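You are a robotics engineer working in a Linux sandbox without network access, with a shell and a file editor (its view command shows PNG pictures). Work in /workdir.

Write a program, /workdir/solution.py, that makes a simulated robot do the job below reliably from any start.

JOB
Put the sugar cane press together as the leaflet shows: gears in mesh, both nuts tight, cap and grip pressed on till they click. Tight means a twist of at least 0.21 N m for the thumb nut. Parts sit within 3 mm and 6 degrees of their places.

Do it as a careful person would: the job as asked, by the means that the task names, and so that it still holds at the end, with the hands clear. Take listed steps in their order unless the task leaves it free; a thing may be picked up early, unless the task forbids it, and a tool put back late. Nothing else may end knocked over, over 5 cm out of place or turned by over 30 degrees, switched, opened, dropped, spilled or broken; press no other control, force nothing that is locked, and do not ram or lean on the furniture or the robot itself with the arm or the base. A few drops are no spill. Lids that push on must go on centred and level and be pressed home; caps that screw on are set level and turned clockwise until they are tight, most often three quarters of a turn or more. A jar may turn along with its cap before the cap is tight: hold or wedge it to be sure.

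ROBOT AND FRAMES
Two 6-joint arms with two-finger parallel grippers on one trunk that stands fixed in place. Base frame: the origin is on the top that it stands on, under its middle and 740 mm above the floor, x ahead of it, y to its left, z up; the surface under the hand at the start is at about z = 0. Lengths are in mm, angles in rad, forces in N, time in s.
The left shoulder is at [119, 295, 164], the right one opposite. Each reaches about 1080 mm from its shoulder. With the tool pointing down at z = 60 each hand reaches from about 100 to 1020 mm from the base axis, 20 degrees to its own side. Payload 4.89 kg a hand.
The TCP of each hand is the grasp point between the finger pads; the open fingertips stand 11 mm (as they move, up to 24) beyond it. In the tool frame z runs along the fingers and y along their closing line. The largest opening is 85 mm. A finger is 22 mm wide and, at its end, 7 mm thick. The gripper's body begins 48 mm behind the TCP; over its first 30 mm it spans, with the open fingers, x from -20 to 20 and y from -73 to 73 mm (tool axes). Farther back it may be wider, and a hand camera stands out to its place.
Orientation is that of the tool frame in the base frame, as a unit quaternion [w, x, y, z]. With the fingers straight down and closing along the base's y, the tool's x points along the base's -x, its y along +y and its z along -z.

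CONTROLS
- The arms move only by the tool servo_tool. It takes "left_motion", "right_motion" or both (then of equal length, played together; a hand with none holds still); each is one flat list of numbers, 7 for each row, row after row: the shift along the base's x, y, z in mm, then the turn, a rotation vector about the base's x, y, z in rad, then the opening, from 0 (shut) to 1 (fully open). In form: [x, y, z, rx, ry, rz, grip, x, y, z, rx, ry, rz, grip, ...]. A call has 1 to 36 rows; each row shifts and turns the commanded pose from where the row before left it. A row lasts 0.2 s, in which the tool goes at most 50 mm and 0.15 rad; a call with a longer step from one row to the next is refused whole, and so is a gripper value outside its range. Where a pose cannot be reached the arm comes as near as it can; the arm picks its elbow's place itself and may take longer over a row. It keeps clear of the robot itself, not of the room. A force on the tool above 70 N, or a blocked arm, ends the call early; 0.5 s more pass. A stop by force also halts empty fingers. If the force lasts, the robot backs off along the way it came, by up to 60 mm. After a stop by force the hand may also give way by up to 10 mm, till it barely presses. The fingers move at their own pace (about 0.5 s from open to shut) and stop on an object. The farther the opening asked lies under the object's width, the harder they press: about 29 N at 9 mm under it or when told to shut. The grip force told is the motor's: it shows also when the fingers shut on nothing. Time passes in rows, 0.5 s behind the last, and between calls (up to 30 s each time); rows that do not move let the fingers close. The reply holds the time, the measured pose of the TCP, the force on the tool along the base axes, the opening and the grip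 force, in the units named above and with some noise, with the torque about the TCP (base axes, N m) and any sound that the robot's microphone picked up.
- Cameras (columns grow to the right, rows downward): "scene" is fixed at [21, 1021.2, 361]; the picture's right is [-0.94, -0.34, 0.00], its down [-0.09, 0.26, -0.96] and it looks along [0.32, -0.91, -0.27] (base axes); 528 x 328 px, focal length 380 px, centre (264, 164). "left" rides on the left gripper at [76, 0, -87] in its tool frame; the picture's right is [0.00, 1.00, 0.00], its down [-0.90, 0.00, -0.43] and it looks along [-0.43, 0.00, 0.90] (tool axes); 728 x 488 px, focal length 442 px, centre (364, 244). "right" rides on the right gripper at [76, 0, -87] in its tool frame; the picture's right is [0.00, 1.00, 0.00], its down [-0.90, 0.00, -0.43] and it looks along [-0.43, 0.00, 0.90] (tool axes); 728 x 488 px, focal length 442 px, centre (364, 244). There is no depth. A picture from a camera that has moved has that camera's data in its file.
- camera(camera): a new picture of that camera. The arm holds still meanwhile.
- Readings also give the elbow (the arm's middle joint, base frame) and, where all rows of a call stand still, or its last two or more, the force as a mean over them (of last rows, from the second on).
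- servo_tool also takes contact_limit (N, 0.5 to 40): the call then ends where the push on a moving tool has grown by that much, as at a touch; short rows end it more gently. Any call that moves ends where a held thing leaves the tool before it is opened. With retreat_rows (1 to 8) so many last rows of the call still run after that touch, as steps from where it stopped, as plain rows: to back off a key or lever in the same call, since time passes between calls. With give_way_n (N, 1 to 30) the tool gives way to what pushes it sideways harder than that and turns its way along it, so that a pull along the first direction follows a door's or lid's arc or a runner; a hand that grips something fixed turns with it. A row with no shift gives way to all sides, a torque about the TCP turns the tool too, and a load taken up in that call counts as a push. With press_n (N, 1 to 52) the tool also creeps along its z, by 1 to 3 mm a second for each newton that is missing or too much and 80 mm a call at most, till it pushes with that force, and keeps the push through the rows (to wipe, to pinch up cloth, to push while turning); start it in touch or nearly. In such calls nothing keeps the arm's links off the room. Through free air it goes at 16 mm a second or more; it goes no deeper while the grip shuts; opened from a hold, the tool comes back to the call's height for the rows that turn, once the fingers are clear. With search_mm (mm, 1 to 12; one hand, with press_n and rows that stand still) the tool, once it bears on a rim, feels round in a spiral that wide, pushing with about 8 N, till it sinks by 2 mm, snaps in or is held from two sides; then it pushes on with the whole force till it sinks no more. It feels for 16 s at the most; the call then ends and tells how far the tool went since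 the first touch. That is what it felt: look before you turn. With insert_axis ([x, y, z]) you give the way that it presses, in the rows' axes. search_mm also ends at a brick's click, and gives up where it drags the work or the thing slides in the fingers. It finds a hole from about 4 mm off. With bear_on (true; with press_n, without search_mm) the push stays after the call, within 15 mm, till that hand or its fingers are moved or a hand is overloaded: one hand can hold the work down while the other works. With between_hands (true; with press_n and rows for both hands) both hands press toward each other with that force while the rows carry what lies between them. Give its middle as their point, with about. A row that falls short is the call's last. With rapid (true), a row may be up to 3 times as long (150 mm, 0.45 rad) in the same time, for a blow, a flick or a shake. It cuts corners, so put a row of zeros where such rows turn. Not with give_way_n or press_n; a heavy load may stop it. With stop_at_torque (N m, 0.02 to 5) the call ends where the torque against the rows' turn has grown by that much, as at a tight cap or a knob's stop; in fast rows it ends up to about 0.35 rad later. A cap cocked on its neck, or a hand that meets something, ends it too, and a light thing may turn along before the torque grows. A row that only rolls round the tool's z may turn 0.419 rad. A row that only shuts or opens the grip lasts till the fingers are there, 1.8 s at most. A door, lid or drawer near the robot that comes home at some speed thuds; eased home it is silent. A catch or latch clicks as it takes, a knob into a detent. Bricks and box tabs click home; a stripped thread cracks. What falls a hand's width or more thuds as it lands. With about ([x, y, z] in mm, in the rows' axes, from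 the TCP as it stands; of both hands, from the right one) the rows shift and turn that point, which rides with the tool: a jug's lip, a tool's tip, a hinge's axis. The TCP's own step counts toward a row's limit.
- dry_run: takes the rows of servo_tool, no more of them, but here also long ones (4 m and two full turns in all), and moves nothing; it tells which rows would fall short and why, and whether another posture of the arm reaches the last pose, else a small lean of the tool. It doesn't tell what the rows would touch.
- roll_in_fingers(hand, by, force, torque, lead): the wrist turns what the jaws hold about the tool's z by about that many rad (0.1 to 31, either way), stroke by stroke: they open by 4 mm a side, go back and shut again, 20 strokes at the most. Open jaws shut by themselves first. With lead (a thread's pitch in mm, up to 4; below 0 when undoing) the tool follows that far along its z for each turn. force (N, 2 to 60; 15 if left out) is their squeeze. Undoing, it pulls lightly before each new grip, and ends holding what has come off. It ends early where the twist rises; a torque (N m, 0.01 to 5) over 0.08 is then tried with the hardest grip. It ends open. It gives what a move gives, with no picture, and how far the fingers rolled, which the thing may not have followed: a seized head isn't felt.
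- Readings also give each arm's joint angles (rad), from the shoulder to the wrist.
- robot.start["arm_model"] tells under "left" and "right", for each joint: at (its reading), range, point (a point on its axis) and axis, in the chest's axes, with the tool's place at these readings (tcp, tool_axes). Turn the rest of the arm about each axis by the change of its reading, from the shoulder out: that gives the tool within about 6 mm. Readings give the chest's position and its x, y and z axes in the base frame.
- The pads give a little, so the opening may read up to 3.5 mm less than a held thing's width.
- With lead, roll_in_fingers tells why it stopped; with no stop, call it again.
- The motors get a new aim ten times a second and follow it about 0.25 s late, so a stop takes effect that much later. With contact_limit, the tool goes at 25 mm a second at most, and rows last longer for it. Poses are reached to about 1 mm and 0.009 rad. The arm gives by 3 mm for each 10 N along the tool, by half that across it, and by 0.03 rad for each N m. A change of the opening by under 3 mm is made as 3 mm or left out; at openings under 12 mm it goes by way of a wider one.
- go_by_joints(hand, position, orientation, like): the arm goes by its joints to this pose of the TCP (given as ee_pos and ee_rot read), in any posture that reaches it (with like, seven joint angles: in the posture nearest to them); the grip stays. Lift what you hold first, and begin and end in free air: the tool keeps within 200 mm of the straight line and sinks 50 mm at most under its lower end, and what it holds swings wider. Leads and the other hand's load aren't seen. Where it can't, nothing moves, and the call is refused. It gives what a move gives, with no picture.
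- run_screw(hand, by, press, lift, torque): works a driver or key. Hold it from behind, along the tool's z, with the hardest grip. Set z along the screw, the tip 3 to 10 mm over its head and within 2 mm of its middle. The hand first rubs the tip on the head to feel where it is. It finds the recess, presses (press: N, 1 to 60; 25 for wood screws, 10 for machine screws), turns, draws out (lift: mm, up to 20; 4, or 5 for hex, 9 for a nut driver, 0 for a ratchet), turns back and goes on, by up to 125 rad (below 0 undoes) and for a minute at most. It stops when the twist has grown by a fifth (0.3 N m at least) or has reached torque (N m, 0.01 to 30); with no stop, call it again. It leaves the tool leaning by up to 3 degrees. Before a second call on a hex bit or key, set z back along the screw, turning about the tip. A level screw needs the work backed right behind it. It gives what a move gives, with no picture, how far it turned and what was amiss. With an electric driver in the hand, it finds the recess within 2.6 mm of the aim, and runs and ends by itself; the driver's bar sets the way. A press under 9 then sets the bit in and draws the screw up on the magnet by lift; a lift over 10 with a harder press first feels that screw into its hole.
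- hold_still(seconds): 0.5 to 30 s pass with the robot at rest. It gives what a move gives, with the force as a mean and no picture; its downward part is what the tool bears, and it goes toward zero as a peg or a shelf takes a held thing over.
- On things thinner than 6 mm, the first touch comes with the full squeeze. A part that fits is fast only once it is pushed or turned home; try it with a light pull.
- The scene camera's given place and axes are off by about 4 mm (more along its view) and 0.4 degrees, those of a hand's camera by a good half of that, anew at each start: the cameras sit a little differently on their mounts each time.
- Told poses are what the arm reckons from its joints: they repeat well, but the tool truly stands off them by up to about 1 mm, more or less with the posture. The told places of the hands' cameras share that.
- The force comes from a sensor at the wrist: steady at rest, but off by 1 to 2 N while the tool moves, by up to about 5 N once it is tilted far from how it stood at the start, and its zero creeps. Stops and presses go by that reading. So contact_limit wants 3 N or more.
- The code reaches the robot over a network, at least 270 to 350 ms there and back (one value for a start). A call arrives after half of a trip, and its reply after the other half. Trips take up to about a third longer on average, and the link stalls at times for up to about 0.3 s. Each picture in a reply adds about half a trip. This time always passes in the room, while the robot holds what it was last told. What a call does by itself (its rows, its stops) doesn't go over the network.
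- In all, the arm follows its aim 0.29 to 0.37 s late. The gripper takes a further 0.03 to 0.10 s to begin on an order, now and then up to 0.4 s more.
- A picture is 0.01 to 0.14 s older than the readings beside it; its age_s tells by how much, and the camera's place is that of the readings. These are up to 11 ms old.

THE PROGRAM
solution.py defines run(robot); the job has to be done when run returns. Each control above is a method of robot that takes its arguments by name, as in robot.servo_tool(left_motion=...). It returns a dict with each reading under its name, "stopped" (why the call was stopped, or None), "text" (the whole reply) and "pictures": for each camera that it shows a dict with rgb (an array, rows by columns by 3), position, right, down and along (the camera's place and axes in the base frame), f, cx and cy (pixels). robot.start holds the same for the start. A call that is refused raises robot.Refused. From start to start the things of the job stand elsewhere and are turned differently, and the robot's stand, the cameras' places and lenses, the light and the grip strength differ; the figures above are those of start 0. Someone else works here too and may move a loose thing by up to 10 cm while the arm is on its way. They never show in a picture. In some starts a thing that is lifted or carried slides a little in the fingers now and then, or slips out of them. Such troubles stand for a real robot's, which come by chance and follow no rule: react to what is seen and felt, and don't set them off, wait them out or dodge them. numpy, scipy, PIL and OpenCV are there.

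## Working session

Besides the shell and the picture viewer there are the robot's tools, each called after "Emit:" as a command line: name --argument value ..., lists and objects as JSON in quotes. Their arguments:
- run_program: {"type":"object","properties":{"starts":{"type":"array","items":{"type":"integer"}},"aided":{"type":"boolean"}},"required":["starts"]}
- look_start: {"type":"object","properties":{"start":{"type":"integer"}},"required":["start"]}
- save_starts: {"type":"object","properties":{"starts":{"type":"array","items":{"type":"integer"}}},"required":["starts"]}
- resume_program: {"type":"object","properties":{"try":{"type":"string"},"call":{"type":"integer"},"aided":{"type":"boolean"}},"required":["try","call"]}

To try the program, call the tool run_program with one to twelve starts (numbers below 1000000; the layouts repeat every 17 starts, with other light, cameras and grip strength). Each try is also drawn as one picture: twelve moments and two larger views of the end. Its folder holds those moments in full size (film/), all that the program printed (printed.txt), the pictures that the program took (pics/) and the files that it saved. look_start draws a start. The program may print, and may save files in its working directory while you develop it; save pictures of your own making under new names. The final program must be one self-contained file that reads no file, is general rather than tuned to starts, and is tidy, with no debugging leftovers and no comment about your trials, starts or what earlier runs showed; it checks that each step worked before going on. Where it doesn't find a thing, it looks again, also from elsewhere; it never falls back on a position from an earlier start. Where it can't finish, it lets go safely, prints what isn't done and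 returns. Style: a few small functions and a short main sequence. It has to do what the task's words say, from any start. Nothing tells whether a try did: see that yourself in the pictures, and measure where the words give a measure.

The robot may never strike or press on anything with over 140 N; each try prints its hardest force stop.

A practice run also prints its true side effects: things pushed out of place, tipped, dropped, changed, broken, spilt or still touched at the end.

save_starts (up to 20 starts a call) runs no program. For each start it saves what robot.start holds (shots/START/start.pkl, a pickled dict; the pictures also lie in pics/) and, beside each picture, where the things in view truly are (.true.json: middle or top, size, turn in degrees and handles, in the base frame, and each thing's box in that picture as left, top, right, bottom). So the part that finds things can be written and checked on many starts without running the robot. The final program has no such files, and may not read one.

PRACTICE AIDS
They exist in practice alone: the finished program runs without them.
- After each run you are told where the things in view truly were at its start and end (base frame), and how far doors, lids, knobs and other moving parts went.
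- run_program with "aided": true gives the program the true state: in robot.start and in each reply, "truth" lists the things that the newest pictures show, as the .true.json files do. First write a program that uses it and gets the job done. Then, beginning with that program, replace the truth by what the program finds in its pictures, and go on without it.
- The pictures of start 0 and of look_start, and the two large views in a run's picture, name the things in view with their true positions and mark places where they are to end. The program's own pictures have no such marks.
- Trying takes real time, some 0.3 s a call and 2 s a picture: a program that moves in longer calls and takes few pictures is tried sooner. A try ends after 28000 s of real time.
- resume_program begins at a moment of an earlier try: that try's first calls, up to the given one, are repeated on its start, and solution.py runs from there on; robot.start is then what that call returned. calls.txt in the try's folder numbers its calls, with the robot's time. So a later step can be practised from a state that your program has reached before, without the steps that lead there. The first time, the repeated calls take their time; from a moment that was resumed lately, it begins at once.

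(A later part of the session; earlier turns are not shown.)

```bash
cd /workdir; cat src/c_vision.py
```

```text
# ---------------------------------------------------------------- seeing

FINGERTIPS = np.array([0.0, 33.0, 112.0])       # as a hand's camera sees them
LEAN_ODDS = 0.85                                # a leaning fit has to be this much clearer than a level one


def ramp(value, zero, one):
    return np.clip((value - zero) / (one - zero), 0, 1)


class View:
    """One picture of a hand's camera."""

    def __init__(self, picture, hand):
        self.hand, self.opening = hand, round(hand.opening)
        self.focal, self.centre = picture["f"], np.array([picture["cx"], picture["cy"]]) - 0.5
        axes = np.column_stack([picture[axis] for axis in ("right", "down", "along")])
        self.told = pose(picture["position"], Rotation.from_matrix(axes).as_matrix())
        self.image = cv2.GaussianBlur(picture["rgb"].astype(np.float32), (0, 0), 0.8)
        self.size = np.array(self.image.shape[1::-1])

    @property
    def camera(self):
        return self.told @ self.hand.correction

    @property
    def tool(self):
        return self.told @ inverse(self.hand.mount)

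    def project(self, points, camera=None):
        seen = apply(inverse(self.camera if camera is None else camera), points)
        return self.centre + self.focal * seen[..., :2] / np.maximum(seen[..., 2:], 1)

    def shows(self, pixels, margin=4):
        return ((pixels > margin) & (pixels < self.size - margin)).all(-1)

    @cached_property
    def colours(self):
        """How surely each pixel has each of the parts' colours, judged against the blue of the table."""
        red, green, blue = np.moveaxis(np.log(self.image + 8), 2, 0)
        table = blue - red > np.percentile(blue - red, 75)
        a, b, light = (v - np.median(v[table]) for v in (red - green, blue - green, green))
        grey = np.maximum(ramp(a - b, 0.14, 0.26), ramp(light, 0.35, 0.5)) * ramp(a - b, 0.85, 0.55)
        maps = {"red": ramp(a + b, 0.25, 0.55), "wood": ramp(a - b, 0.6, 0.9) * ramp(abs(a + b + 0.03), 0.4, 0.2),
                "brass": ramp(b, -0.15, -0.35) * ramp(a + b, 0.0, -0.15), "grey": grey,
                "black": grey * ramp(light, 0.1, -0.25), "paper": grey * ramp(light, -0.3, 0.0)}
        return {name: np.uint8(255 * sure) for name, sure in maps.items()}

    @cached_property
    def open_ground(self):
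        """Where the fingers don't cover the picture."""
        mask = np.full(self.image.shape[:2], 255, np.uint8)
        for b in hand_boxes(self.opening)[:6]:
            cv2.fillConvexPoly(mask, cv2.convexHull(np.int32(self.project(apply(self.tool, corners_of(*b))))), 0)
        return cv2.erode(mask, np.ones((25, 25), np.uint8))

    @cached_property
    def edge_maps(self):
        """How clearly an edge runs through each pixel, for eight directions of its normal."""
        smooth = cv2.GaussianBlur(np.log(self.image + 30), (0, 0), 0.7)
        du, dv = (cv2.Sobel(smooth, cv2.CV_32F, *d, scale=1 / 8) for d in ((1, 0), (0, 1)))
        slopes = [np.linalg.norm(np.float32(c) * du + np.float32(s) * dv, axis=2)
                  for c, s in polar(1, np.arange(8) * PI / 8)]
        excess = [np.maximum(slopes[k] - slopes[k - 4] - 0.004, 0) for k in range(8)]
        return np.array([np.uint8(255 * e / (e + 0.035)) for e in excess])

    def cells(self, pixels):
        return tuple(np.moveaxis(np.clip(np.rint(pixels).astype(int), 0, self.size - 1), -1, 0)[::-1])

    def brightness(self, points):
        return np.log(self.image[self.cells(self.project(points))].mean())

    def support(self, pixels, normals):
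        direction = np.rint(np.arctan2(normals[:, 1], normals[:, 0]) * 8 / PI).astype(int) % 8
        return self.edge_maps[(direction, *self.cells(pixels))] / 255

    def nearest_edges(self, pixels, normals, reach):
        """The edge found along each normal within reach, and a weight for it."""
        offsets = np.arange(-reach - 1, reach + 1.1, 0.5)
        line = np.float32(pixels[:, None] + offsets[:, None] * normals[:, None])
        profile = cv2.remap(self.image, line[..., 0], line[..., 1], cv2.INTER_CUBIC, borderMode=cv2.BORDER_REPLICATE)
        slope = np.linalg.norm(profile[:, 2:] - profile[:, :-2], axis=2) / (profile.mean((1, 2))[:, None] + 30)
        before, here, after = slope[:, :-2], slope[:, 1:-1], slope[:, 2:]
        peaks = ((here >= after) & (here > before)) * here * np.exp(-0.5 * (offsets[2:-2] / reach) ** 2)
        best = np.arange(len(pixels)), peaks.argmax(1)
        fine = 0.25 * (before - after)[best] / np.minimum((before - 2 * here + after)[best], -1e-6)
        found = offsets[2:-2][best[1]] + np.clip(fine, -0.5, 0.5)
        return pixels + found[:, None] * normals, ramp(peaks[best], 0.015, 0.12)

    def edges_of(self, thing, others=()):
        """The edge points of a thing that this view should show, in its frame, and their normals in the picture."""
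        eye = self.camera[:3, 3]
        local, along = thing.shape.edges_from(apply(inverse(thing.pose), eye))
        points = apply(thing.pose, local)
        seen = self.shows(self.project(points))
        fingers = [] if thing.kind == "pads" else [(finger_shape(self.opening), self.tool)]
        for shape, T in fingers + [(t.shape, t.pose) for t in others]:
            seen[seen] = ~shape.hides(apply(inverse(T), points[seen]), apply(inverse(T), eye))
        run = self.project(apply(thing.pose, local + 0.1 * along)) - self.project(points)
        return local[seen], unit(run[seen] + 1e-9)[:, ::-1] * (1, -1)


def neighbours(thing, others):
    return [t for t in others if t is not thing
            and np.linalg.norm(t.middle - thing.middle) < 90 + np.linalg.norm(t.shape.middle - t.shape.low)]


def evidence(thing, views, others=()):
    """For every edge point of the thing in these views, how clearly the edge is there."""
    sights = [(view, *view.edges_of(thing, others)) for view in views]
    return np.concatenate([[0]] + [view.support(view.project(apply(thing.pose, p)), n) for view, p, n in sights])


def clearness(thing, views, others=()):
    support = evidence(thing, views, others)
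    return support.sum() / (len(support) + 15)


def sweep(thing, views, frame, shift, turn, others=()):
    """The pose with the clearest edges among shifts in the frame's xy plane and turns about its z."""
    step = 1.5 * min((np.linalg.norm(v.camera[:3, 3] - thing.middle) / v.focal for v in views), default=10)
    line = np.linspace(-shift, shift, 2 * int(shift / step) + 1) * (shift >= step)
    shifts = np.array(np.meshgrid(line, line)).reshape(2, -1).T @ frame[:3, :2].T
    arm = np.linalg.norm(apply(inverse(frame), thing.skin)[:, :2], axis=1).max()
    count = min(int(turn * arm / step / 1.5), 8)
    best = -np.inf, thing.pose
    for angle in np.linspace(-turn, turn, 2 * count + 1) * (count > 0):
        turned = Thing(thing.kind, frame @ at(yaw=angle) @ inverse(frame) @ thing.pose)
        total, number = np.zeros(len(shifts)), 1
        for view in views:
            points, normals = view.edges_of(turned, others)
            some = slice(None, None, 1 + len(points) // 300)
            pixels = view.project(apply(turned.pose, points[some]) + shifts[:, None])
            total, number = total + view.support(pixels, normals[some]).sum(1), number + len(points[some])
        best = max(best, (total.max() / number, pose(shifts[total.argmax()]) @ turned.pose), key=lambda b: b[0])
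    return best[1]


def align(thing, views, frame, doubt, others=(), reaches=(3, 2, 1.5)):
    """Pull a thing's edges onto those of the pictures.

    doubt tells how far it may shift along and turn about the frame's axes; six more numbers free the camera too.
    Returns the thing's pose and the camera's change.
    """
    doubt = np.r_[doubt, np.zeros(12 - len(doubt))]
    free, back = doubt > 0, inverse(frame) @ thing.pose

    def poses(scaled):
        change = np.zeros(12)
        change[free] = scaled * doubt[free]
        return frame @ pose(change[:3], change[3:6]) @ back, pose(FINGERTIPS + change[6:9], change[9:]) @ pose(-FINGERTIPS)

    def misfit(scaled):
        T, camera = poses(scaled)
        return np.concatenate([0.5 * scaled] + [w * ((v.project(apply(T, p), v.camera @ camera) - found) * n).sum(1)
                                                for v, p, n, found, w in matches])

    scaled = np.zeros(free.sum())
    for reach in reaches:
        T, camera = poses(scaled)
        sights = [(view, *view.edges_of(Thing(thing.kind, T), others)) for view in views]
        matches = [(v, p, n, *v.nearest_edges(v.project(apply(T, p), v.camera @ camera), n, reach))
                   for v, p, n in sights if len(p)]
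        scaled = least_squares(misfit, scaled, loss="soft_l1", f_scale=reach / 6, max_nfev=12).x
    return poses(scaled)


def propped(thing, others):
    """Whether one of the others is near enough to hold a thing up."""
    return any(cKDTree(other.skin).query(thing.skin)[0].min() < 8 for other in neighbours(thing, others))


def locate(thing, views, others=(), shift=0.0, turn=0.0, rise=0.0):
    """Fit a thing that rests on something level. Returns it at its better pose, and how clearly it is there."""
    others = neighbours(thing, others)
    turn = turn if thing.shape.period or thing.lying else 0.0
    if thing.bottom < 1 or not propped(thing, others):
        thing, rise = Thing(thing.kind, at(z=-thing.bottom) @ thing.pose), 0.0
    found = Thing(thing.kind, sweep(thing, views, pose(thing.middle), shift, turn, others))
    found.pose = align(found, views, pose(found.middle), (3, 3, rise, 0, 0, 0.1 * (turn > 0)), others)[0]
    return found, clearness(found, views, others)


def locate_freely(thing, views, others=()):
    """Fit a thing that may lean any way."""
    found, others, keyed = Thing(thing.kind, thing.pose), neighbours(thing, others), thing.shape.period > 2
    for (shift, turn), axis in itertools.product(((6, 0.4), (3, 0.2), (2, 0.1)), (1, 2, 0)):
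        frame = pose(found.middle, np.roll(found.pose[:3, :3], axis, axis=1))
        found.pose = sweep(found, views, frame, shift, turn * (keyed or axis > 0), others)
    found.pose = align(found, views, frame, (2, 2, 2, 0.05, 0.05, 0.05 * keyed), others)[0]
    if propped(found, others):
        return found, clearness(found, views, others)
    return locate(found, views, others) if found.lying or found.kind == "crank" else (found, 0.0)


def camera_offset(views):
    """How a camera sits off its told place, by where the open fingers are in its pictures."""
    view = copy.copy(views[0])
    view.image = np.median([v.image for v in views], axis=0)
    view.__dict__.pop("edge_maps", None)
    frame, pads = view.camera @ pose(FINGERTIPS), view.tool @ pose(turn=np.column_stack([Z, X, Y]))
    guesses = [Thing("pads", sweep(Thing("pads", pose(depth * frame[:3, 2]) @ pads), [view], frame, 8, 0))
               for depth in range(-10, 11, 2)]
    seen = align(max(guesses, key=lambda guess: clearness(guess, [view])), [view], frame, (3, 3, 3, 0, 0, 0.01))[0]
    return inverse(view.told) @ pads @ inverse(seen) @ view.camera


def best_views(views, point, count=4):
    """The views that show a point from nearest."""
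    def shown(view):
        pixel = view.project(point)
        return view.shows(pixel, 30) and view.open_ground[view.cells(pixel)]

    return sorted(filter(shown, views), key=lambda v: np.linalg.norm(v.camera[:3, 3] - point))[:count]


CELL, CORNER, CELLS = 2.0, np.array([-80.0, -760.0]), (470, 780)


def overhead(views, colour, height):
    """A map of the table, in rows along x and columns along y, of where the views agree on a colour at this height."""
    total, weights = 0.0, 1e-6
    for view in views:
        lens = np.array([[view.focal, 0, view.centre[0]], [0, view.focal, view.centre[1]], [0, 0, 1]])
        cells = np.array([[0, CELL, CORNER[0]], [CELL, 0, CORNER[1]], [0, 0, height], [0, 0, 1]])
        sure, seen = (cv2.warpPerspective(image, lens @ inverse(view.camera)[:3] @ cells, CELLS[::-1],
                                          flags=cv2.INTER_LINEAR | cv2.WARP_INVERSE_MAP)
                      for image in (view.colours[colour], view.open_ground))
        x, y, z = (*(c + CELL * k for c, k in zip(CORNER, np.ogrid[:CELLS[0], :CELLS[1]])), height)
        ex, ey, ez = view.camera[:3, 3]
        weight = np.float32((1 + ((x - ex) ** 2 + (y - ey) ** 2) / (z - ez) ** 2) ** -2) * seen
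        total, weights = total + weight * sure, weights + weight
    return total / weights / 255


def footprint(kind, rest):
    """The height of a resting part's widest cut, and that cut less its surroundings as a filter."""
    shape = SHAPES[kind]
    skin = apply(rest, shape.skin)
    half = int(np.linalg.norm(skin[:, :2], axis=1).max() / CELL * 1.1) + 6
    grid = (np.indices((2 * half + 1,) * 2).reshape(2, -1).T - half) * CELL
    heights = np.arange(skin[:, 2].max() - 0.7, skin[:, 2].min(), -1.0)
    cuts = np.array([shape.holds(apply(inverse(rest), np.c_[grid, np.full(len(grid), z)])) for z in heights])
    widest = np.argmax(cuts.sum(1) >= 0.93 * cuts.sum(1).max())
    cut = np.float32(cuts[widest].reshape(2 * half + 1, -1))
    ring = cv2.dilate(cut, cv2.getStructuringElement(cv2.MORPH_ELLIPSE, (7 + half // 12 * 2,) * 2)) - cut
    return heights[widest], cut / cut.sum() - ring / ring.sum()


def match(chart, mask, yaws):
    """Poses at which a turned filter fits a map, with their scores, the best first."""
    scores, turns = np.zeros_like(chart), np.zeros_like(chart)
    for yaw in yaws:
        spin = cv2.getRotationMatrix2D((len(mask) // 2,) * 2, np.degrees(yaw), 1)
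        score = cv2.filter2D(chart, -1, cv2.warpAffine(mask, spin, mask.shape))
        turns[score > scores], scores = yaw, np.maximum(score, scores)
    peaks = map(tuple, np.argwhere((scores > 0.2) & (scores == cv2.dilate(scores, np.ones((11, 11))))))
    return [(at(*(CORNER + CELL * np.array(p)), 0, turns[p]), scores[p]) for p in sorted(peaks, key=lambda p: -scores[p])]


def blobs(kind, rest, views):
    """Likely places of a part at rest like this, with how well its colour fills them: a list for each way round."""
    height, mask = footprint(kind, rest)
    chart = overhead([view for view in views if view.camera[2, 3] > height + 80], SHAPES[kind].colour, height)
    period = SHAPES[kind].period if abs(rest[2, 2]) > 0.9 else 2 * PI
    yaws = np.arange(0, PI, min(12 / len(mask), 0.3)) if period >= PI else np.zeros(1)
    return [[(Thing(kind, T @ rest), filled) for T, filled in match(chart, mask, half + yaws)]
            for half in (0, PI)[:1 + (period > PI)]]


def find_leaflet(views):
    """The leaflet, by the bright lower edge of its page."""
    mask = np.zeros((221, 221), np.float32)
    mask[106:110, 5:216], mask[111:115, 5:216] = -1 / 844, 1 / 844
    places = match(overhead(views, "paper", 0), mask, np.arange(-0.12, 0.13, 0.015))
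    if not places:
        raise Trouble("the leaflet was not found")
    return Thing("leaflet", places[0][0])


def overlaps(thing, others):
    """Whether a thing would stand inside one of the others."""
    def inside(a, b):
        points = a.skin + 2 * unit((a.middle - a.skin) * (1, 1, 0) + 1e-9)
        higher, lower = (b.shape.holds(apply(inverse(b.pose), points + dz * Z)) for dz in (2, -2))
        return (higher & lower).mean() > 0.04

    def coincide(a, b):
        return np.linalg.norm(a.middle - b.middle) < (12.5 if a.kind == b.kind else 6)

    return any(coincide(thing, other) or inside(thing, other) or inside(other, thing) for other in neighbours(thing, others))


def novelty(thing, others):
    """The share of a thing's edges that are not those of the others."""
    rims = [apply(other.pose, other.shape.rims[0]) for other in neighbours(thing, others)]
    return (cKDTree(np.vstack(rims)).query(apply(thing.pose, thing.shape.rims[0]))[0] > 2).mean() if rims else 1.0


def find(kind, views, known, count=1, heights=(0,), hints=(), leaning=False, doubts=()):
    """The count clearest parts of a kind that are none of the known things, resting at these heights or near a hint.

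    What is seen at one of the places in doubt counts for less.
    """
    def possible(thing):
        supported = -2 < thing.bottom and (thing.bottom < 2 or propped(thing, [t for t in known if t.kind != "leaflet"]))
        return supported and best_views(views, thing.middle) and not overlaps(thing, known)

    def fitted(guess):
        return locate(guess, best_views(views, guess.middle), known, 5, turn_doubt(guess), 1.5 * leaning)

    def rating(fit):
        filled = max([0.4] + [share for guess, share in guesses if np.linalg.norm(guess.middle - fit[0].middle) < 25])
        return fit[1] * filled * novelty(fit[0], known) ** 0.5

    def rank(fit):
        return -rating(fit) * 0.6 ** sum(np.linalg.norm(fit[0].middle - place) < 12 for place in doubts)

    fits, guesses, found = [fitted(hint) for hint in hints if possible(hint)], [], []
    if leaning or sum(clear > 0.45 for _, clear in fits) < count:
        for turn, height in itertools.product(RESTS[kind], heights):
            for places in blobs(kind, resting(kind, turn, height), views):
                guesses += itertools.islice((p for p in places if possible(p[0])), count + (1 if leaning and height else 3))
    fits += [fitted(guess) for guess, _ in guesses]
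    for thing, _ in sorted(fits, key=rank)[:(count + 3) * leaning]:
        thing, clear = locate_freely(thing, best_views(views, thing.middle), known)
        fits.append((thing, LEAN_ODDS * clear))
    for fit in sorted(fits, key=rank):
        apart = all(np.hypot(*(fit[0].middle - other.middle)[:2]) > 15 for other in found)
        if len(found) < count and apart and rating(fit) > 0.14 and possible(fit[0]) and not overlaps(fit[0], found):
            found.append(fit[0])
    return found


def turn_doubt(thing):
    return PI / 12 if thing.kind == "gear" else 0.15 if thing.lying or thing.shape.period > 2 else 0.0


def pick_out_drive(rollers, views, known, surely):
    """Name the roller with the longest shaft the drive roller, if that is surely among them or clearly longer."""
    def longer(roller):
        near, others = best_views(views, roller.middle, 5), neighbours(roller, known)
        drive, side = (evidence(Thing(kind, roller.pose), near, others) - 0.3 for kind in ("drive roller", "side roller"))
        return drive.sum() - side.sum()

    if rollers and (surely or max(map(longer, rollers)) > 0):
        max(rollers, key=longer).kind = "drive roller"


def examine(part, views, others):
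    """How a part turns out to lie when seen from near by, and how clearly it is there."""
    turn = PI / 6 if "roller" in part.kind and part.upright else 0.08
    fits = [locate(part, views, others, 5, turn, 1)]
    for _ in range(2 * (len(RESTS[part.kind]) > 2 or "roller" in part.kind and part.lying)):
        fits.append(locate(fits[-1][0].turned_over(), views, others, 5, turn, 1))
    seen, clear = max(fits, key=lambda fit: fit[1])
    if clear < 0.5 or not seen.upright:
        leaning, clearer = locate_freely(seen, views, others)
        if LEAN_ODDS * clearer > clear:
            return leaning, clearer
    return seen, clear
```

```bash
cd /workdir; cat src/d_arms.py src/e_bench.py
```

```text
# ---------------------------------------------------------------- the arms

DOWN = pose(turn=PI * Y)
STROKE = 85.0
WRIST, SIDESTEP, KNUCKLE, UPPER_ARM, FOREARM = 242.0, 134.0, 100.0, 425.0, 392.0


class Hand:
    """One arm with its gripper, its camera and the part that it holds (posed in the tool frame)."""

    def __init__(self, robot, name):
        self.robot, self.name, self.side = robot, name, 1 if name == "left" else -1
        self.shoulder = np.add(robot.start["chest position"], robot.start["arm_model"][name]["point"][0])
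        self.reading, self.heard, self.grip = robot.start, "", 1.0
        self.load, self.origin = None, None
        self.correction, self.mounts, self.base = np.eye(4), [], None

    def read(self, what):
        return np.array(self.reading[f"{self.name}_{what}"])

    @property
    def tool(self):
        return pose(self.read("ee_pos"), Rotation.from_quat(np.roll(self.read("ee_rot"), -1)).as_matrix())

    @property
    def opening(self):
        return float(self.read("opening"))

    @property
    def mount(self):
        mean = np.mean(self.mounts, axis=0)
        return pose(mean[:3, 3], Rotation.from_matrix(mean[:3, :3]).as_matrix())

    @property
    def held(self):
        return Thing(self.load.kind, self.tool @ self.load.pose)

    def look(self):
        view = View(self.robot.camera(camera=self.name)["pictures"][self.name], self)
        self.mounts.append(inverse(self.tool) @ view.told)
        return view

    def roll_axes(self, wrist, z):
        """The normal of the arm's plane, and the tool's x and y when the last joint is at zero."""
        x, y, _ = wrist - self.shoulder
        bearing = np.arctan2(y, x) + self.side * np.arcsin(min(1.0, SIDESTEP / np.hypot(x, y)))
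        normal = np.array([-np.sin(bearing), np.cos(bearing), 0])
        outward = unit(np.cross(z, normal))
        return normal, -outward, np.cross(outward, z)

    def posture(self, tool):
        """The wrist's radius and bearing from the shoulder, the tool's height, its lean outward and across, and its roll."""
        z = tool[:3, 2]
        wrist = tool[:3, 3] - WRIST * z
        _, x0, y0 = self.roll_axes(wrist, z)
        x, y, _ = wrist - self.shoulder
        radius, roll = np.hypot(x, y), np.arctan2(tool[:3, 0] @ y0, tool[:3, 0] @ x0)
        return np.array([radius, np.arctan2(y, x), tool[2, 3], z @ (x, y, 0) / radius, z @ (-y, x, 0) / radius, roll])

    def tool_at(self, posture):
        radius, bearing, height, outward, across, roll = posture
        x, y = np.cos(bearing), np.sin(bearing)
        z = np.array([outward * x - across * y, outward * y + across * x, -np.sqrt(max(0, 1 - outward ** 2 - across ** 2))])
        wrist = np.array([self.shoulder[0] + radius * x, self.shoulder[1] + radius * y, height - WRIST * z[2]])
        return pose(wrist + WRIST * z, np.column_stack([*self.roll_axes(wrist, z)[1:], z])) @ at(yaw=roll)

    def links(self, tool):
        """The arm as rods (end, end, radius), and whether the tool is within its easy reach."""
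        z = tool[:3, 2]
        wrist = tool[:3, 3] - WRIST * z
        radius, *_, roll = self.posture(tool)
        normal, x0, _ = self.roll_axes(wrist, z)
        inward, knuckle = -self.side * normal, wrist + KNUCKLE * x0
        span = knuckle - SIDESTEP * inward - self.shoulder
        length = np.linalg.norm(span)
        lift = np.arccos(np.clip((UPPER_ARM ** 2 + length ** 2 - FOREARM ** 2) / (2 * UPPER_ARM * length), -1, 1))
        elbow = self.shoulder + Rotation.from_rotvec(-lift * normal).apply(span * UPPER_ARM / length)
        housing = self.shoulder + SIDESTEP * inward
        rods = [(self.shoulder, housing + 10 * inward, 62), (housing, elbow + SIDESTEP * inward, 55),
                (elbow, self.shoulder + span, 45), (self.shoulder + span, knuckle, 50), (knuckle, wrist, 50),
                (wrist, tool[:3, 3] - 135 * z, 42)]
        return rods, radius > 275 and abs(roll) < 2.8 and abs(z @ normal) < 0.8 and 165 < length < 790

    def path(self, *stops, pace=45.0):
        """Poses through the stops that swing round the shoulder, in steps that the arm takes in a row."""
        poses = [stops[0]]
        for start, end in zip(stops, stops[1:]):
            a, b = self.posture(start), self.posture(end)
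            count = 1 + int(max(gap(start, end) / pace, np.linalg.norm(turn_between(start, end)) / 0.135))
            while True:
                leg = [self.tool_at(p) for p in np.linspace(a, b, count + 1)]
                if all(gap(A, B) < 45 and np.linalg.norm(turn_between(A, B)) < 0.14 for A, B in zip(leg, leg[1:])):
                    break
                count += 1 + count // 8
            poses += leg[1:]
        return poses

    def motion(self, poses):
        rows = [(*(B[:3, 3] - A[:3, 3]), *turn_between(A, B), self.grip) for A, B in zip(poses, poses[1:])]
        return {f"{self.name}_motion": np.ravel(rows).tolist()}

    def reaches(self, poses):
        some = poses[:-1:1 + len(poses) // 34] + poses[-1:]
        try:
            return "every row is in reach" in self.robot.dry_run(**self.motion(some))["text"]
        except self.robot.Refused:
            return False

    def follow(self, poses, **options):
        """Move through the poses, the first being the present one. Returns why the move ended early, if it did."""
        poses = poses + poses[-1:]
        for k in range(0, len(poses) - 1, 36):
            self.reading = self.robot.servo_tool(**self.motion(poses[k:k + 37]), **options)
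            self.heard += str(self.reading.get("heard", ""))
            if self.load and (self.opening < 5 or self.read("grip_force") < 1.5 or "left the tool" in self.reading["text"]):
                kind, self.load = self.load.kind, None
                raise Trouble(f"the {kind} has slipped out of the fingers", self.tool[:3, 3])
            if self.reading["stopped"] or gap(self.tool, poses[:k + 37][-1]) > 6:
                return self.reading["stopped"] or "out of reach"

    def move(self, tool, pace=45.0, **options):
        return self.follow(self.path(self.tool, tool, pace=pace), **options)

    def rise(self, by, **options):
        return self.move(at(z=by) @ self.tool, **options)

    def settle(self, tool, tips=((0, 0, 0),)):
        """Come as near to a pose as the arm can, judged by how far off sideways these points of the tool frame are."""
        for attempt in range(6):
            if np.abs(apply(tool, tips) - apply(self.tool, tips))[:, :2].max() < 0.25 + 0.05 * attempt and gap(tool, self.tool) < 1:
                return
            self.move(tool, contact_limit=8)

    def open_to(self, width):
        self.grip = float(np.clip(width / STROKE, 0, 1))
        self.follow([self.tool] * 2)


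class Space:
    """The room that some things and the table leave for one hand."""
    HEIGHTS = (170, 215, 265, 330, 110, 50, 0)      # at which to cross the table, the preferred ones first

    def __init__(self, hand, things):
        points = np.vstack([thing.skin for thing in things])
        self.hand, self.points, self.eases = hand, cKDTree(points), {}
        self.tall = cKDTree(points[(points[:, 2] > 40) & (np.hypot(*(points - hand.shoulder).T[:2]) > 90)])

    def room(self, tool, opening, load=None):
        """How far the fingers, the rest of the hand with its load, and the arm stay from everything."""
        boxes = hand_boxes(round(opening))
        low, high = boxes[:, ::2], boxes[:, 1::2]
        local = apply(inverse(tool), self.points.data[self.points.query_ball_point(apply(tool, (20, 0, -55)), 145)])
        local = local[((local > low.min(0) - 25) & (local < high.max(0) + 25)).all(1), None]
        gaps = np.linalg.norm(local - np.clip(local, low, high), axis=2).min(0, initial=25)
        gaps = np.minimum(gaps, tool[2, 3] + np.minimum(low * tool[2, :3], high * tool[2, :3]).sum(1))
        body = gaps[[2, 5, 6, 7, 8]].min()
        if load:
            skin = apply(tool, load.skin[::3])
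            body = min(body, skin[:, 2].min(), self.points.query(skin, distance_upper_bound=25)[0].min())
        arm = [self.tall.query(np.linspace(a, b, 12), distance_upper_bound=100)[0].min() - radius
               for a, b, radius in self.hand.links(tool)[0]]
        return np.array([gaps[[0, 1, 3, 4]].min(), body, min(arm)])

    def ease(self, tool, opening):
        """How comfortably the hand stands at a pose; minus infinity where it can't."""
        key = (opening, *np.round(tool[:3].ravel(), 2))
        if key not in self.eases:
            able = tool[2, 2] < -0.45 and self.hand.side * tool[1, 3] > -230 and self.hand.links(tool)[1]
            least = (self.room(tool, opening) / (1.5, 6, 8)).min() if able else 0
            self.eases[key] = min(least, 5) - 0.1 * abs(self.hand.posture(tool)[5]) - 3 * (1 + tool[2, 2]) if least > 1 else -np.inf
        return self.eases[key]

    def ways(self, start, end, opening, load=None):
        """Paths up, across and down that leave room, the better ones first."""
        def lifted(T, height):
            lowest = min(lowest_tip(T, opening), apply(T, load.skin)[:, 2].min() if load else np.inf)
            return at(z=max(0.0, height - lowest)) @ T

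        def way(A, B):
            return self.hand.path(start, A, B, pace=30 if load else 45) + self.hand.path(B, end, pace=20)[1:]

        tight, tried = [], []
        for height in self.HEIGHTS if np.hypot(*(start - end)[:2, 3]) > 60 else sorted(self.HEIGHTS):
            above = lifted(start, height), lifted(end, height)
            if not any(np.allclose(above, other) for other in tried):
                tried.append(above)
                least = min(self.room(T, opening, load).min() for T in self.hand.path(*above, pace=20))
                if least > 18:
                    yield way(*above)
                elif least > 5:
                    tight.append((least, above))
        yield from (way(*above) for _, above in sorted(tight, key=lambda option: -option[0]))


# ---------------------------------------------------------------- the bench

# Where the left hand looks at the table from, as x, y, z and pitch; mirrored for the right hand.
LOOKOUTS = ((450, 330, 395, 0.3), (300, 290, 395, 0.3), (290, 300, 230, 0.9), (260, 70, 230, 0.9),
            (300, 60, 395, 0.3), (450, 60, 395, 0.3), (605, 100, 395, 0.3), (605, 380, 395, 0.3))
STOCK = {"plate": 1, "holder": 1, "rack": 1, "pan": 1, "crank": 1, "side roller": 3, "gear": 3, "washer": 2,
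         "spacer": 2, "grip": 1, "bushing": 3, "cap": 1, "nut": 2}
ON_RACK = {"spacer": (0, 8), "washer": (0, 17)}     # heights at which these may stand
LEVELS = (0, 8, 18, 31, 116, 129, 147)              # heights at which a fallen part may have come to rest


def family(kind):
    return kind.split()[-1]


def lookout(hand, x, y, z, pitch):
    return pose((x, y * hand.side, z), pitch * Y) @ DOWN


class Bench:
    """The two hands and what is known to stand on the table."""

    def __init__(self, robot):
        self.robot, self.hands = robot, [Hand(robot, "left"), Hand(robot, "right")]
        self.fixed = [Thing("post", at(*place[:2])) for place in [np.zeros(2)] + [hand.shoulder for hand in self.hands]]
        self.built, self.loose = [], []
        self.glances = deque(maxlen=10)     # close pictures taken since anything was last touched
        self.tried, self.doubts = [], []    # grasps tried in the present step, and places where a part was seen in error

    @property
    def things(self):
        return self.fixed + self.built + self.loose

    def without(self, part):
        return [thing for thing in self.things if thing is not part]

    def way_to(self, hand, tool, then=()):
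        """The best way to a pose that the arm can follow, also on through further poses, or None."""
        ways = Space(hand, self.things).ways(hand.tool, tool, hand.opening, hand.load)
        return next((way for way in ways if hand.reaches(way + list(then))), None)

    def travel(self, hand, tool, way=None):
        way = way or self.way_to(hand, tool)
        stopped = hand.follow(way) if way else "no free way"
        if stopped:
            raise Trouble(f"the {hand.name} hand did not get where it was sent ({stopped})", tool[:3, 3])

    def park(self, hand):
        rest = at(500, 430 * hand.side, 410) @ DOWN
        if gap(hand.tool, rest) > 10:
            self.travel(hand, rest)

    def use(self, hand):
        """Clear the way for a hand."""
        for other in self.hands:
            if other is not hand:
                self.park(other)

    def look_from(self, hand, tools):
        """Pictures from those of the poses that the hand can get to."""
        views = []
        for tool in tools:
            way = self.way_to(hand, tool)
            if way:
                self.travel(hand, tool, way)
                views.append(hand.look())
        return views

    def inspect(self, hand, tool):
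        """Two pictures of what lies before the fingers: one with the tool rolled aside, one from this pose."""
        space = Space(hand, self.things)
        rolled = (tool @ at(yaw=roll) for roll in np.copysign(1, hand.posture(tool)[5]) * np.array([-1.5, 1.5, -1, 1, -0.5, 0.5]))
        aside = next((T for T in rolled if abs(hand.posture(T)[5]) < 2.8 and space.room(T, hand.opening).min() > 10
                      and self.way_to(hand, T, hand.path(T, tool))), at(z=30) @ tool)
        views = self.look_from(hand, [aside])
        self.travel(hand, tool)
        views.append(hand.look())
        self.glances += views
        return views

    def look_about(self, place):
        """Pictures of the ground round a place, from four sides."""
        hand = self.hands[int(place[1] < 0)]
        self.use(hand)
        radius, bearing, *_ = hand.posture(pose(place) @ DOWN)
        tools = [hand.tool_at((np.clip(radius, 300, 660), bearing, 235, 0, 0, roll)) for roll in (-2.4, -0.8, 0.8, 2.4)]
        self.glances += self.look_from(hand, tools)

    def survey(self, shift=0.0):
        """Pictures of the whole table from both hands."""
        views = []
        for hand in self.hands:
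            self.use(hand)
            hand.open_to(STROKE)
            views += self.look_from(hand, [lookout(hand, min(x, self.fixed[-1].pose[0, 3] - 10), y + shift, z, pitch)
                                           for x, y, z, pitch in LOOKOUTS])
        return views

    def take_stock(self, views, wanted="", hints=()):
        """Find everything that isn't built in yet; the wanted kind of part is sought on top of other things too."""
        hints, self.loose = self.loose + list(hints), []
        for kind in sorted(STOCK, key=lambda kind: family(kind) == wanted):
            count = STOCK[kind] - sum(family(thing.kind) == family(kind) for thing in self.built)
            if count:
                sought = family(kind) == wanted
                known = [Thing(kind, hint.pose) for hint in hints if family(hint.kind) == family(kind)]
                heights = LEVELS if sought else ON_RACK.get(kind, (0,))
                found = find(kind, views, self.things, count, heights, known, sought, self.doubts)
                if kind == "side roller" and all(thing.kind != "drive roller" for thing in self.built):
                    pick_out_drive(found, views, self.things, surely=len(found) == count)
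                self.loose += found
        for thing in self.loose:
            if thing.kind == "rack" and any(apply(inverse(thing.pose), washer.middle)[0] > 0 for washer in self.loose
                                            if washer.kind == "washer" and abs(washer.bottom - 17) < 2):
                thing.pose = thing.pose @ at(yaw=PI)

    def calibrate(self, hand, views):
        """Learn how a hand's camera points, and where this arm finds the base, by looking at it from three sides."""
        self.use(hand)
        far = best_views([view for view in views if view.hand is hand], self.built[0].middle, 2)
        base = locate(self.built[0], far, shift=6, turn=0.03)[0]
        close = self.look_from(hand, [base.pose @ at(z=z, yaw=yaw) @ DOWN
                                      for z, yaw in ((230, 0), (230, PI), (230, PI / 2), (160, PI / 2))])
        seen, pointing = align(base, close + far, base.pose, (3, 3, 1, 0, 0, 0.02, 0, 0, 0, 0.01, 0.01, 0.002),
                               reaches=(6, 4, 3, 2, 1.5))
        hand.correction, hand.base = hand.correction @ pointing, at(*seen[:2, 3], 0, yaw_of(seen))
        self.built[0].pose = hand.base
        if len(close) < 3 or clearness(Thing("base", seen), close) < 0.4:
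            raise Trouble("the base was not seen clearly")
        return close

    def get_bearings(self, shift=0.0):
        """Look the table over, calibrate the cameras, and find the base and the parts."""
        self.fixed, self.built = self.fixed[:3], []
        for hand in self.hands:
            hand.correction = np.eye(4)
            hand.rise(410 - hand.tool[2, 3])
        for hand in sorted(self.hands, key=lambda hand: -hand.side * hand.tool[1, 3]):
            self.park(hand)
        ahead = self.look_from(self.hands[0], [lookout(self.hands[0], 400, y + shift, 395, 0.1) for y in (160, -60)])
        self.fixed.append(find_leaflet(ahead))
        views = self.survey(shift)
        for hand in self.hands:
            hand.correction = camera_offset([view for view in views if view.hand is hand])
        self.fixed[-1] = find_leaflet(views)
        self.built = find("base", views, self.fixed + find("plate", views, self.fixed))
        if not self.built:
            raise Trouble("the base was not found")
        if self.built[0].pose[1, 0] > 0:
            self.built[0].pose = self.built[0].pose @ at(yaw=PI)
        for hand in self.hands[::-1]:
            views += self.calibrate(hand, views)
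        self.take_stock(views)
```

```bash
cd /workdir; cat src/f_handling.py
```

```text
# ---------------------------------------------------------------- handling

PAD = 8.0               # from the fingertips back to the point on which a part is held
SLACK, NARROW = 14, 7   # how much wider than a part the fingers open: usually, and where it is crowded
ROUND = np.arange(24) * PI / 12
ACROSS = np.array([0, PI])
LEANS = np.arange(-6, 7) * PI / 18
# Slants at which a part that was upside down is let go, so that it falls toward its right side.
TIPPED = {"pan": (1.25 * Y, -1.25 * Y), "crank": (1.25 * Y, -1.25 * Y), "bushing": (LYING,)}


@dataclass
class Hold:
    """A way to hold a part: its width there, turns about its z, and points (x, z) of it between the pads.

    The fingertips stay floor above the level on which it rests. They close across its z, unless it is held by its ends.
    """
    width: float
    turns: np.ndarray
    points: list
    floor: float = 2.5
    by_ends: bool = False


HOLDS = {"pan": Hold(58.4, ACROSS, [(-29, 10.5), (29, 10.5)]), "plate": Hold(50, ACROSS, [(0, 10.5)]),
         "roller": Hold(14, ROUND, [(0, 95)], floor=86.5),
         "spacer": Hold(20, ROUND, [(0, 70)]), "bushing": Hold(29, ROUND, [(0, 14)], floor=6),
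         "washer": Hold(24, ROUND, [(0, 2)], floor=-6), "nut": Hold(27.6, ROUND, [(0, 11)]),
         "gear": Hold(53.3, ROUND[1::2], [(0, 11)]), "crank": Hold(29, ACROSS, [(14, 10.5)]),
         "cap": Hold(20.6, ROUND, [(0, 11)]), "grip": Hold(25, ROUND, [(0, 43)])}
FLAT_WASHER = Hold(24, ROUND, [(0, 7)], floor=-1)       # off the rack's ridges, the fingertips go right down
CRANK_PIN = Hold(10, ACROSS + PI / 2, [(THROW, 28)])
# Holds that will do to fetch a part that stands, lies or is upside down.
SPARE_HOLDS = {"pan": [Hold(58.4, ACROSS, [(-50, 10.5), (50, 10.5)])], "plate": [Hold(50, ACROSS, [(-30, 10.5), (30, 10.5)])],
               "crank": [Hold(27, ACROSS, [(45, 10.5), (75, 10.5)]), CRANK_PIN]}
LYING_HOLDS = {"roller": [Hold(45.6, ROUND, [(0, 48), (0, 62), (0, 74), (0, 34)])],
               "spacer": [Hold(20, ROUND, [(0, 44), (0, 64), (0, 24)])],
               "bushing": [Hold(29, ROUND, [(0, 12)])], "crank": [CRANK_PIN],
               "nut": [Hold(27.6, ROUND, [(0, 8.5)]), Hold(14, ACROSS, [(0, 7)], by_ends=True)],
               "cap": [Hold(20.6, ROUND, [(0, 7)]), Hold(16, ACROSS, [(0, 8)], by_ends=True)],
               "grip": [Hold(25, ROUND, [(0, 30), (0, 44)]), Hold(62, ACROSS, [(0, 31)], by_ends=True)]}
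UPSIDE_DOWN_HOLDS = {"bushing": [Hold(20.2, ROUND, [(0, 3)], floor=5)], "nut": [Hold(27.6, ROUND, [(0, 7)])],
                     "cap": [Hold(20.6, ROUND, [(0, 5)])], "grip": [Hold(25, ROUND, [(0, 25)])],
                     "crank": [Hold(27, ACROSS, [(5, 5), (95, 5)])], "pan": [Hold(58.4, ACROSS, [(-72, 5), (72, 5)])]}


@dataclass
class Move:
    """A hand, the part that it takes and how, the tool's pose in that part's frame, and where the part is to go."""
    hand: Hand
    part: Thing
    hold: Hold
    opening: float
    grasp: np.ndarray
    goal: np.ndarray


def holds_for(part, spare):
    if part.kind == "washer" and abs(part.bottom - 17) > 3:
        return [FLAT_WASHER]
    standing = [HOLDS[family(part.kind)]] + SPARE_HOLDS.get(part.kind, []) * spare
    fallen = LYING_HOLDS if part.lying else UPSIDE_DOWN_HOLDS if part.pose[2, 2] < 0 else {}
    return fallen.get(family(part.kind), standing)


def grasps(part, hold, leans):
    """Tool poses that hold a part where it is, leaning about the line on which the fingers close."""
    floor = part.bottom + hold.floor
    for (x, z), turn, lean in itertools.product(hold.points, hold.turns, leans):
        across = part.pose[:3, :3] @ (np.cos(turn) * Z if hold.by_ends else (-np.sin(turn), np.cos(turn), 0))
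        if abs(across[2]) < 0.45:
            ahead = part.pose[:3, :2] @ (np.cos(turn), np.sin(turn)) if part.upright else unit(np.cross(across, Z))
            spot = pose(apply(part.pose, (x, 0, z)), np.column_stack([ahead, across, np.cross(ahead, across)]))
            tool = spot @ pose(turn=lean * Y) @ DOWN @ at(z=PAD - tip_reach(hold.width))
            yield at(z=max(0.0, floor - lowest_tip(tool, hold.width))) @ tool


def moves(bench, space, part, hold, goals, leans, slack):
    """All ways in which a hand has room to take a part by this hold to one of the goals, each with its merit."""
    for tool in grasps(part, hold, leans):
        grasp = inverse(part.pose) @ tool
        taking = space.ease(at(z=3 * (hold is FLAT_WASHER)) @ tool, hold.width + slack)
        if taking == -np.inf:
            continue
        repeats = sum(gap(tool, T) < 25 and np.linalg.norm(turn_between(tool, T)) < 0.4 for T in bench.tried)
        spin = -yaw_of(grasp, 2) if hold.by_ends else PI / 2 - yaw_of(grasp, 1)
        for goal in goals if part.shape.period else goals @ at(yaw=spin):
            placing = space.ease(at(z=10) @ goal @ grasp, hold.width + SLACK)
            if placing > -np.inf:
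                merit = min(taking, placing) + 0.3 * (taking + placing) - 1.5 * repeats - gap(part.pose, goal) / 800
                yield merit + space.hand.side * tool[1, 3] / 1000, Move(space.hand, part, hold, hold.width + slack, grasp, goal)


def workable(bench, move):
    """Whether the arm can follow the whole of a move."""
    hand, start, end = move.hand, move.part.pose @ move.grasp, move.goal @ move.grasp
    load, over = Thing(move.part.kind, inverse(move.grasp)), above(bench, move.part.kind, move.goal) @ move.grasp
    space = Space(hand, bench.without(move.part))
    near = clear_of(move.part, start, move.opening)
    if min(space.room(T, move.opening).min() for T in hand.path(near, start, pace=8)[:-1]) < 1:
        return False
    bench.use(hand)
    if not (hand.reaches(hand.path(hand.tool, near, start)) and hand.reaches(hand.path(hand.tool, over, end))):
        return False
    return any(bench.way_to(hand, near, hand.path(near, start) + way + hand.path(over, end))
               for way in itertools.islice(space.ways(start, over, move.hold.width, load), 3))


def plan(bench, parts, goals_for, leans=(0,), slack=SLACK, spare=False):
    """The best workable move of one of the parts to one of its goals, or None."""
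    options = []
    for part, hand in itertools.product(parts, bench.hands):
        space, goals = Space(hand, bench.without(part)), np.reshape(goals_for(hand), (-1, 4, 4))
        options += [option for hold in holds_for(part, spare) for option in moves(bench, space, part, hold, goals, leans, slack)]
    ranked = [move for _, move in sorted(options, key=lambda option: -option[0])]
    return next((move for move in ranked[:4] + ranked[4::1 + len(ranked) // 24] if workable(bench, move)), None)


def clear_of(thing, tool, opening):
    """The tool's pose raised till the fingertips are well above a thing."""
    return at(z=thing.skin[:, 2].max() + 22 - lowest_tip(tool, opening)) @ tool


def above(bench, kind, goal):
    """A part's goal, raised just clear of what stands there."""
    part, points = Thing(kind, goal), np.vstack([thing.skin for thing in bench.fixed + bench.built])
    under = cKDTree(part.skin[:, :2]).query(points[:, :2], distance_upper_bound=8)[0] < 8
    return at(z=points[under, 2].max(initial=part.bottom) + 14 - part.bottom) @ goal


def make_sure(bench, move):
    """Look at a part from near by, and suit the move to what is seen."""
    part, planned = move.part, move.part.pose
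    views = bench.inspect(move.hand, clear_of(part, planned @ move.grasp, move.opening))
    seen, clear = examine(part, views, bench.without(part))
    spin = at(yaw=yaw_of(inverse(planned) @ seen.pose) if "roller" in part.kind and part.upright else 0.0)
    if part.kind == "gear":
        spin = max((at(), at(yaw=PI / 6)), key=lambda T: clearness(Thing("gear", seen.pose @ T), views))
        seen.pose = seen.pose @ spin
    part.pose, move.grasp, move.goal = seen.pose, inverse(spin) @ move.grasp, move.goal @ spin
    if clear < 0.3 or tilt_between(planned, seen.pose) > 0.25:
        raise (Surprise if clear > 0.45 else Mistaken)(f"the {part.kind} does not lie as it seemed to", part.middle)
    if seen.upright and abs(seen.bottom - Thing(part.kind, planned).bottom) < 2:
        part.pose[2, 3] = (planned[2, 3] + seen.pose[2, 3]) / 2


def pinch(hand, tool, width):
    """Take something thin off a flat top: with the fingertips pressed down beside it, and shut only just enough."""
    hand.open_to(width + NARROW)
    hand.move(at(z=6) @ tool, contact_limit=8)
    hand.settle(at(z=6) @ tool)
    hand.rise(-10, pace=0.8, contact_limit=3)
    hand.open_to(width + 2.6)
    hand.rise(-2)
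    hand.open_to(width - 1.1)


def pick(bench, move):
    hand, part = move.hand, move.part
    hand.open_to(move.opening)
    make_sure(bench, move)
    tool = part.pose @ move.grasp
    bench.tried.append(tool)
    bench.glances.clear()
    hand.move(clear_of(part, tool, move.opening))
    if move.hold is FLAT_WASHER:
        pinch(hand, tool, move.hold.width)
    else:
        if not hand.move(tool, contact_limit=8):
            hand.settle(tool)
        if gap(hand.tool, tool) > 4:
            raise Trouble(f"the fingers met something beside the {part.kind}", part.middle)
        hand.open_to(0)
    if not -4.5 < hand.opening - move.hold.width < 2.5:
        hand.open_to(move.opening)
        raise Mistaken(f"the fingers missed the {part.kind}", part.middle)
    bench.loose.remove(part)
    inside, pinched = inverse(hand.tool) @ part.pose, apply(move.grasp, (0, 0, tip_reach(move.hold.width) - PAD))
    hand.origin, hand.load = part.pose, Thing(part.kind, at(y=-apply(inside, pinched)[1]) @ inside)
    draw_out(bench, hand)


def draw_out(bench, hand):
    """Pull the held part out from under the pan's spout, if it is there."""
    x, y, z = apply(inverse(hand.base), hand.held.skin).T
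    under = (abs(x) < 17) & (-66 < y) & (y < -30)
    if len(bench.built) > 1 and under.any() and z.min() < 20:
        shift = pose((-66 - y[under].max()) * hand.base[:3, 1])
        hand.move(at(z=2) @ shift @ hand.tool, contact_limit=8)
        hand.origin = shift @ hand.origin


def check_load(bench, hand):
    """See how the part sits in the fingers now: most likely as it did or a little lower, else anyhow between the pads."""
    view, others = hand.look(), neighbours(hand.held, bench.built)
    kind, expected = hand.load.kind, view.tool @ hand.load.pose
    pads = view.tool @ at(z=tip_reach(hand.opening) - PAD) @ pose(turn=PI / 2 * X)

    def clear(T):
        risen = (apply(T @ inverse(expected), pads[:3, 3]) - pads[:3, 3])[2]
        return clearness(Thing(kind, T), [view], others) - 0.04 * max(risen, 0)

    def refit(tilt):
        guess = Thing(kind, pads @ at(yaw=tilt) @ inverse(pads) @ sunk)
        guess.pose = sweep(guess, [view], pads, 5, 0.25, others)
        return align(guess, [view], pads, (2, 2, 0, 0, 0, 0.05), others)[0]

    def unless_clearer(likely, rivals):
        return max([likely, *rivals], key=lambda T: clear(T) + 0.1 * (T is likely))

    sunk = max((at(z=-depth) @ expected for depth in np.arange(-2, 10, 0.4)), key=clear)
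    seen = unless_clearer(sunk, [refit(0)])
    if clear(sunk) < 0.5:
        seen = unless_clearer(seen, map(refit, (-1, -0.5, 0.5, 1)))
    if clear(seen) > 0.25:
        hand.load = Thing(kind, inverse(view.tool) @ seen)
    if clear(seen) <= 0.25 or tilt_between(seen, expected) > 0.35:
        raise Trouble(f"the {kind} does not sit right in the fingers", hand.origin[:3, 3])


def carry(bench, hand, goal):
    """Bring the held part over its goal, unless it is on its way in there already."""
    if np.hypot(*(hand.held.pose - goal)[:2, 3]) > 3 or tilt_between(hand.held.pose, goal) > 0.1:
        bench.travel(hand, above(bench, hand.load.kind, goal) @ inverse(hand.load.pose))


def let_go(hand):
    part = hand.held
    hand.load = None
    hand.open_to(hand.opening + 2 + SLACK)
    hand.move(clear_of(part, hand.tool, hand.opening), contact_limit=10)


def set_down(bench, hand, goal):
    if not hand.move(at(z=4) @ goal @ inverse(hand.load.pose), contact_limit=4):
        hand.rise(-20, pace=1.5, contact_limit=4)
    bench.loose.append(Thing(hand.load.kind, goal))
    let_go(hand)


def free_spots(bench, hand, kind, turn):
    """Poses in which a part could rest like this on the emptiest patches of the table near a hand."""
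    taken = cKDTree(np.vstack([thing.skin for thing in bench.things])[:, :2])
    grid = np.mgrid[230:580:15, -100:500:15].reshape(2, -1).T * (1, hand.side)
    radius = np.hypot(*(grid - hand.shoulder[:2]).T)
    space = np.minimum(taken.query(grid)[0], 170) * (radius > 320) - abs(radius - 450) / 20
    bands = np.digitize(grid[:, 1] * hand.side, (100, 300))
    spots = [grid[bands == band][space[bands == band].argmax()] for band in range(3)]
    placed = [Thing(kind, at(*spot, 0, yaw) @ resting(kind, turn)) for spot in spots for yaw in ROUND[::2]]
    placed = [thing for thing in placed if taken.query(thing.skin[::3, :2])[0].min() > 20]
    return handiest(Space(hand, bench.things), placed) if turn.any() else [thing.pose for thing in placed]


def handiest(space, placed):
    """Those of a part's poses from which it can best be taken again to be turned further up."""
    def prospect(thing):
        return sum((1 - thing.pose[:3, 2] @ tool[:3, 2]) ** 4 for hold in holds_for(thing, True)
                   for tool in grasps(thing, hold, LEANS) if space.ease(tool, hold.width + SLACK) > -np.inf)

    prospects = [prospect(thing) for thing in placed]
    return [thing.pose @ at(yaw=spin) for thing, value in zip(placed, prospects) if value >= 0.7 * max(prospects)
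            for spin in ((0,) if thing.shape.period else ACROSS)]


def drag(bench, part):
    """Pull a part that leaves the fingers no room out into the open, with the fingertips pressed on top of it."""
    def freedom(pull):
        off_shoulder = min(np.linalg.norm(part.middle + pull - hand.shoulder) for hand in bench.hands)
        return off_shoulder / 10 + sum(min(spaces[0].points.query(skin + share * pull)[0].min(), 30) for share in (0.25, 0.5, 1))

    def presses(pull):
        top = skin[skin[:, 2] > skin[:, 2].max() - 1].mean(0) + 4 * unit(pull)
        for space, yaw, lean in itertools.product(spaces, ROUND, LEANS[1:-1]):
            tool = pose(top, yaw * Z) @ pose(turn=lean * Y) @ DOWN @ at(z=-tip_reach(0))
            ease = min(space.ease(pose(share * pull + 7 * Z) @ tool, 0) for share in (0, 1))
            if ease > -np.inf:
                yield ease, space.hand, tool

    spaces, skin = [Space(hand, bench.without(part)) for hand in bench.hands], part.skin
    pulls = raised(polar(45, ACROSS + yaw_of(part.pose, 2) if part.lying else ROUND[::2]), 0)
    for pull in sorted(pulls, key=freedom, reverse=True)[:4]:
        for _, hand, tool in sorted(presses(pull), key=lambda press: -press[0])[:40:4]:
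            bench.use(hand)
            hand.open_to(0)
            way = bench.way_to(hand, at(z=25) @ tool, [tool, pose(pull) @ tool])
            if way:
                bench.travel(hand, at(z=25) @ tool, way)
                bench.glances.clear()
                hand.rise(-35, pace=2, contact_limit=3)
                hand.rise(-2)
                hand.move(pose(pull) @ hand.tool, pace=4, contact_limit=15)
                hand.rise(30)
                return


def fetch(bench, parts):
    """Bring one of the parts, which lie or are hard to get at, to an open patch, as nearly upright as can be."""
    kind = parts[0].kind
    tipped = TIPPED.get(kind, ()) if parts[0].pose[2, 2] < -0.7 else ()
    for turn in (STANDING, *tipped, *RESTS[kind][1:]):
        goals = {hand: free_spots(bench, hand, kind, turn) for hand in bench.hands}
        for slack in (SLACK, NARROW):
            move = plan(bench, parts, goals.get, LEANS, slack, spare=True)
            if move:
                pick(bench, move)
                carry(bench, move.hand, move.goal)
                check_load(bench, move.hand)
                set_down(bench, move.hand, move.goal)
                if any(turn is slant for slant in tipped):
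                    raise Trouble(f"the {kind} had to be tipped over", move.goal[:3, 3])
                return
    drag(bench, parts[0])
    raise Trouble(f"there was no room to take the {kind}", parts[0].middle)


def empty_hands(bench):
    """What a hand still holds goes back to where it lay."""
    for hand in bench.hands:
        if hand.load:
            carry(bench, hand, hand.origin)
            set_down(bench, hand, hand.origin)
```

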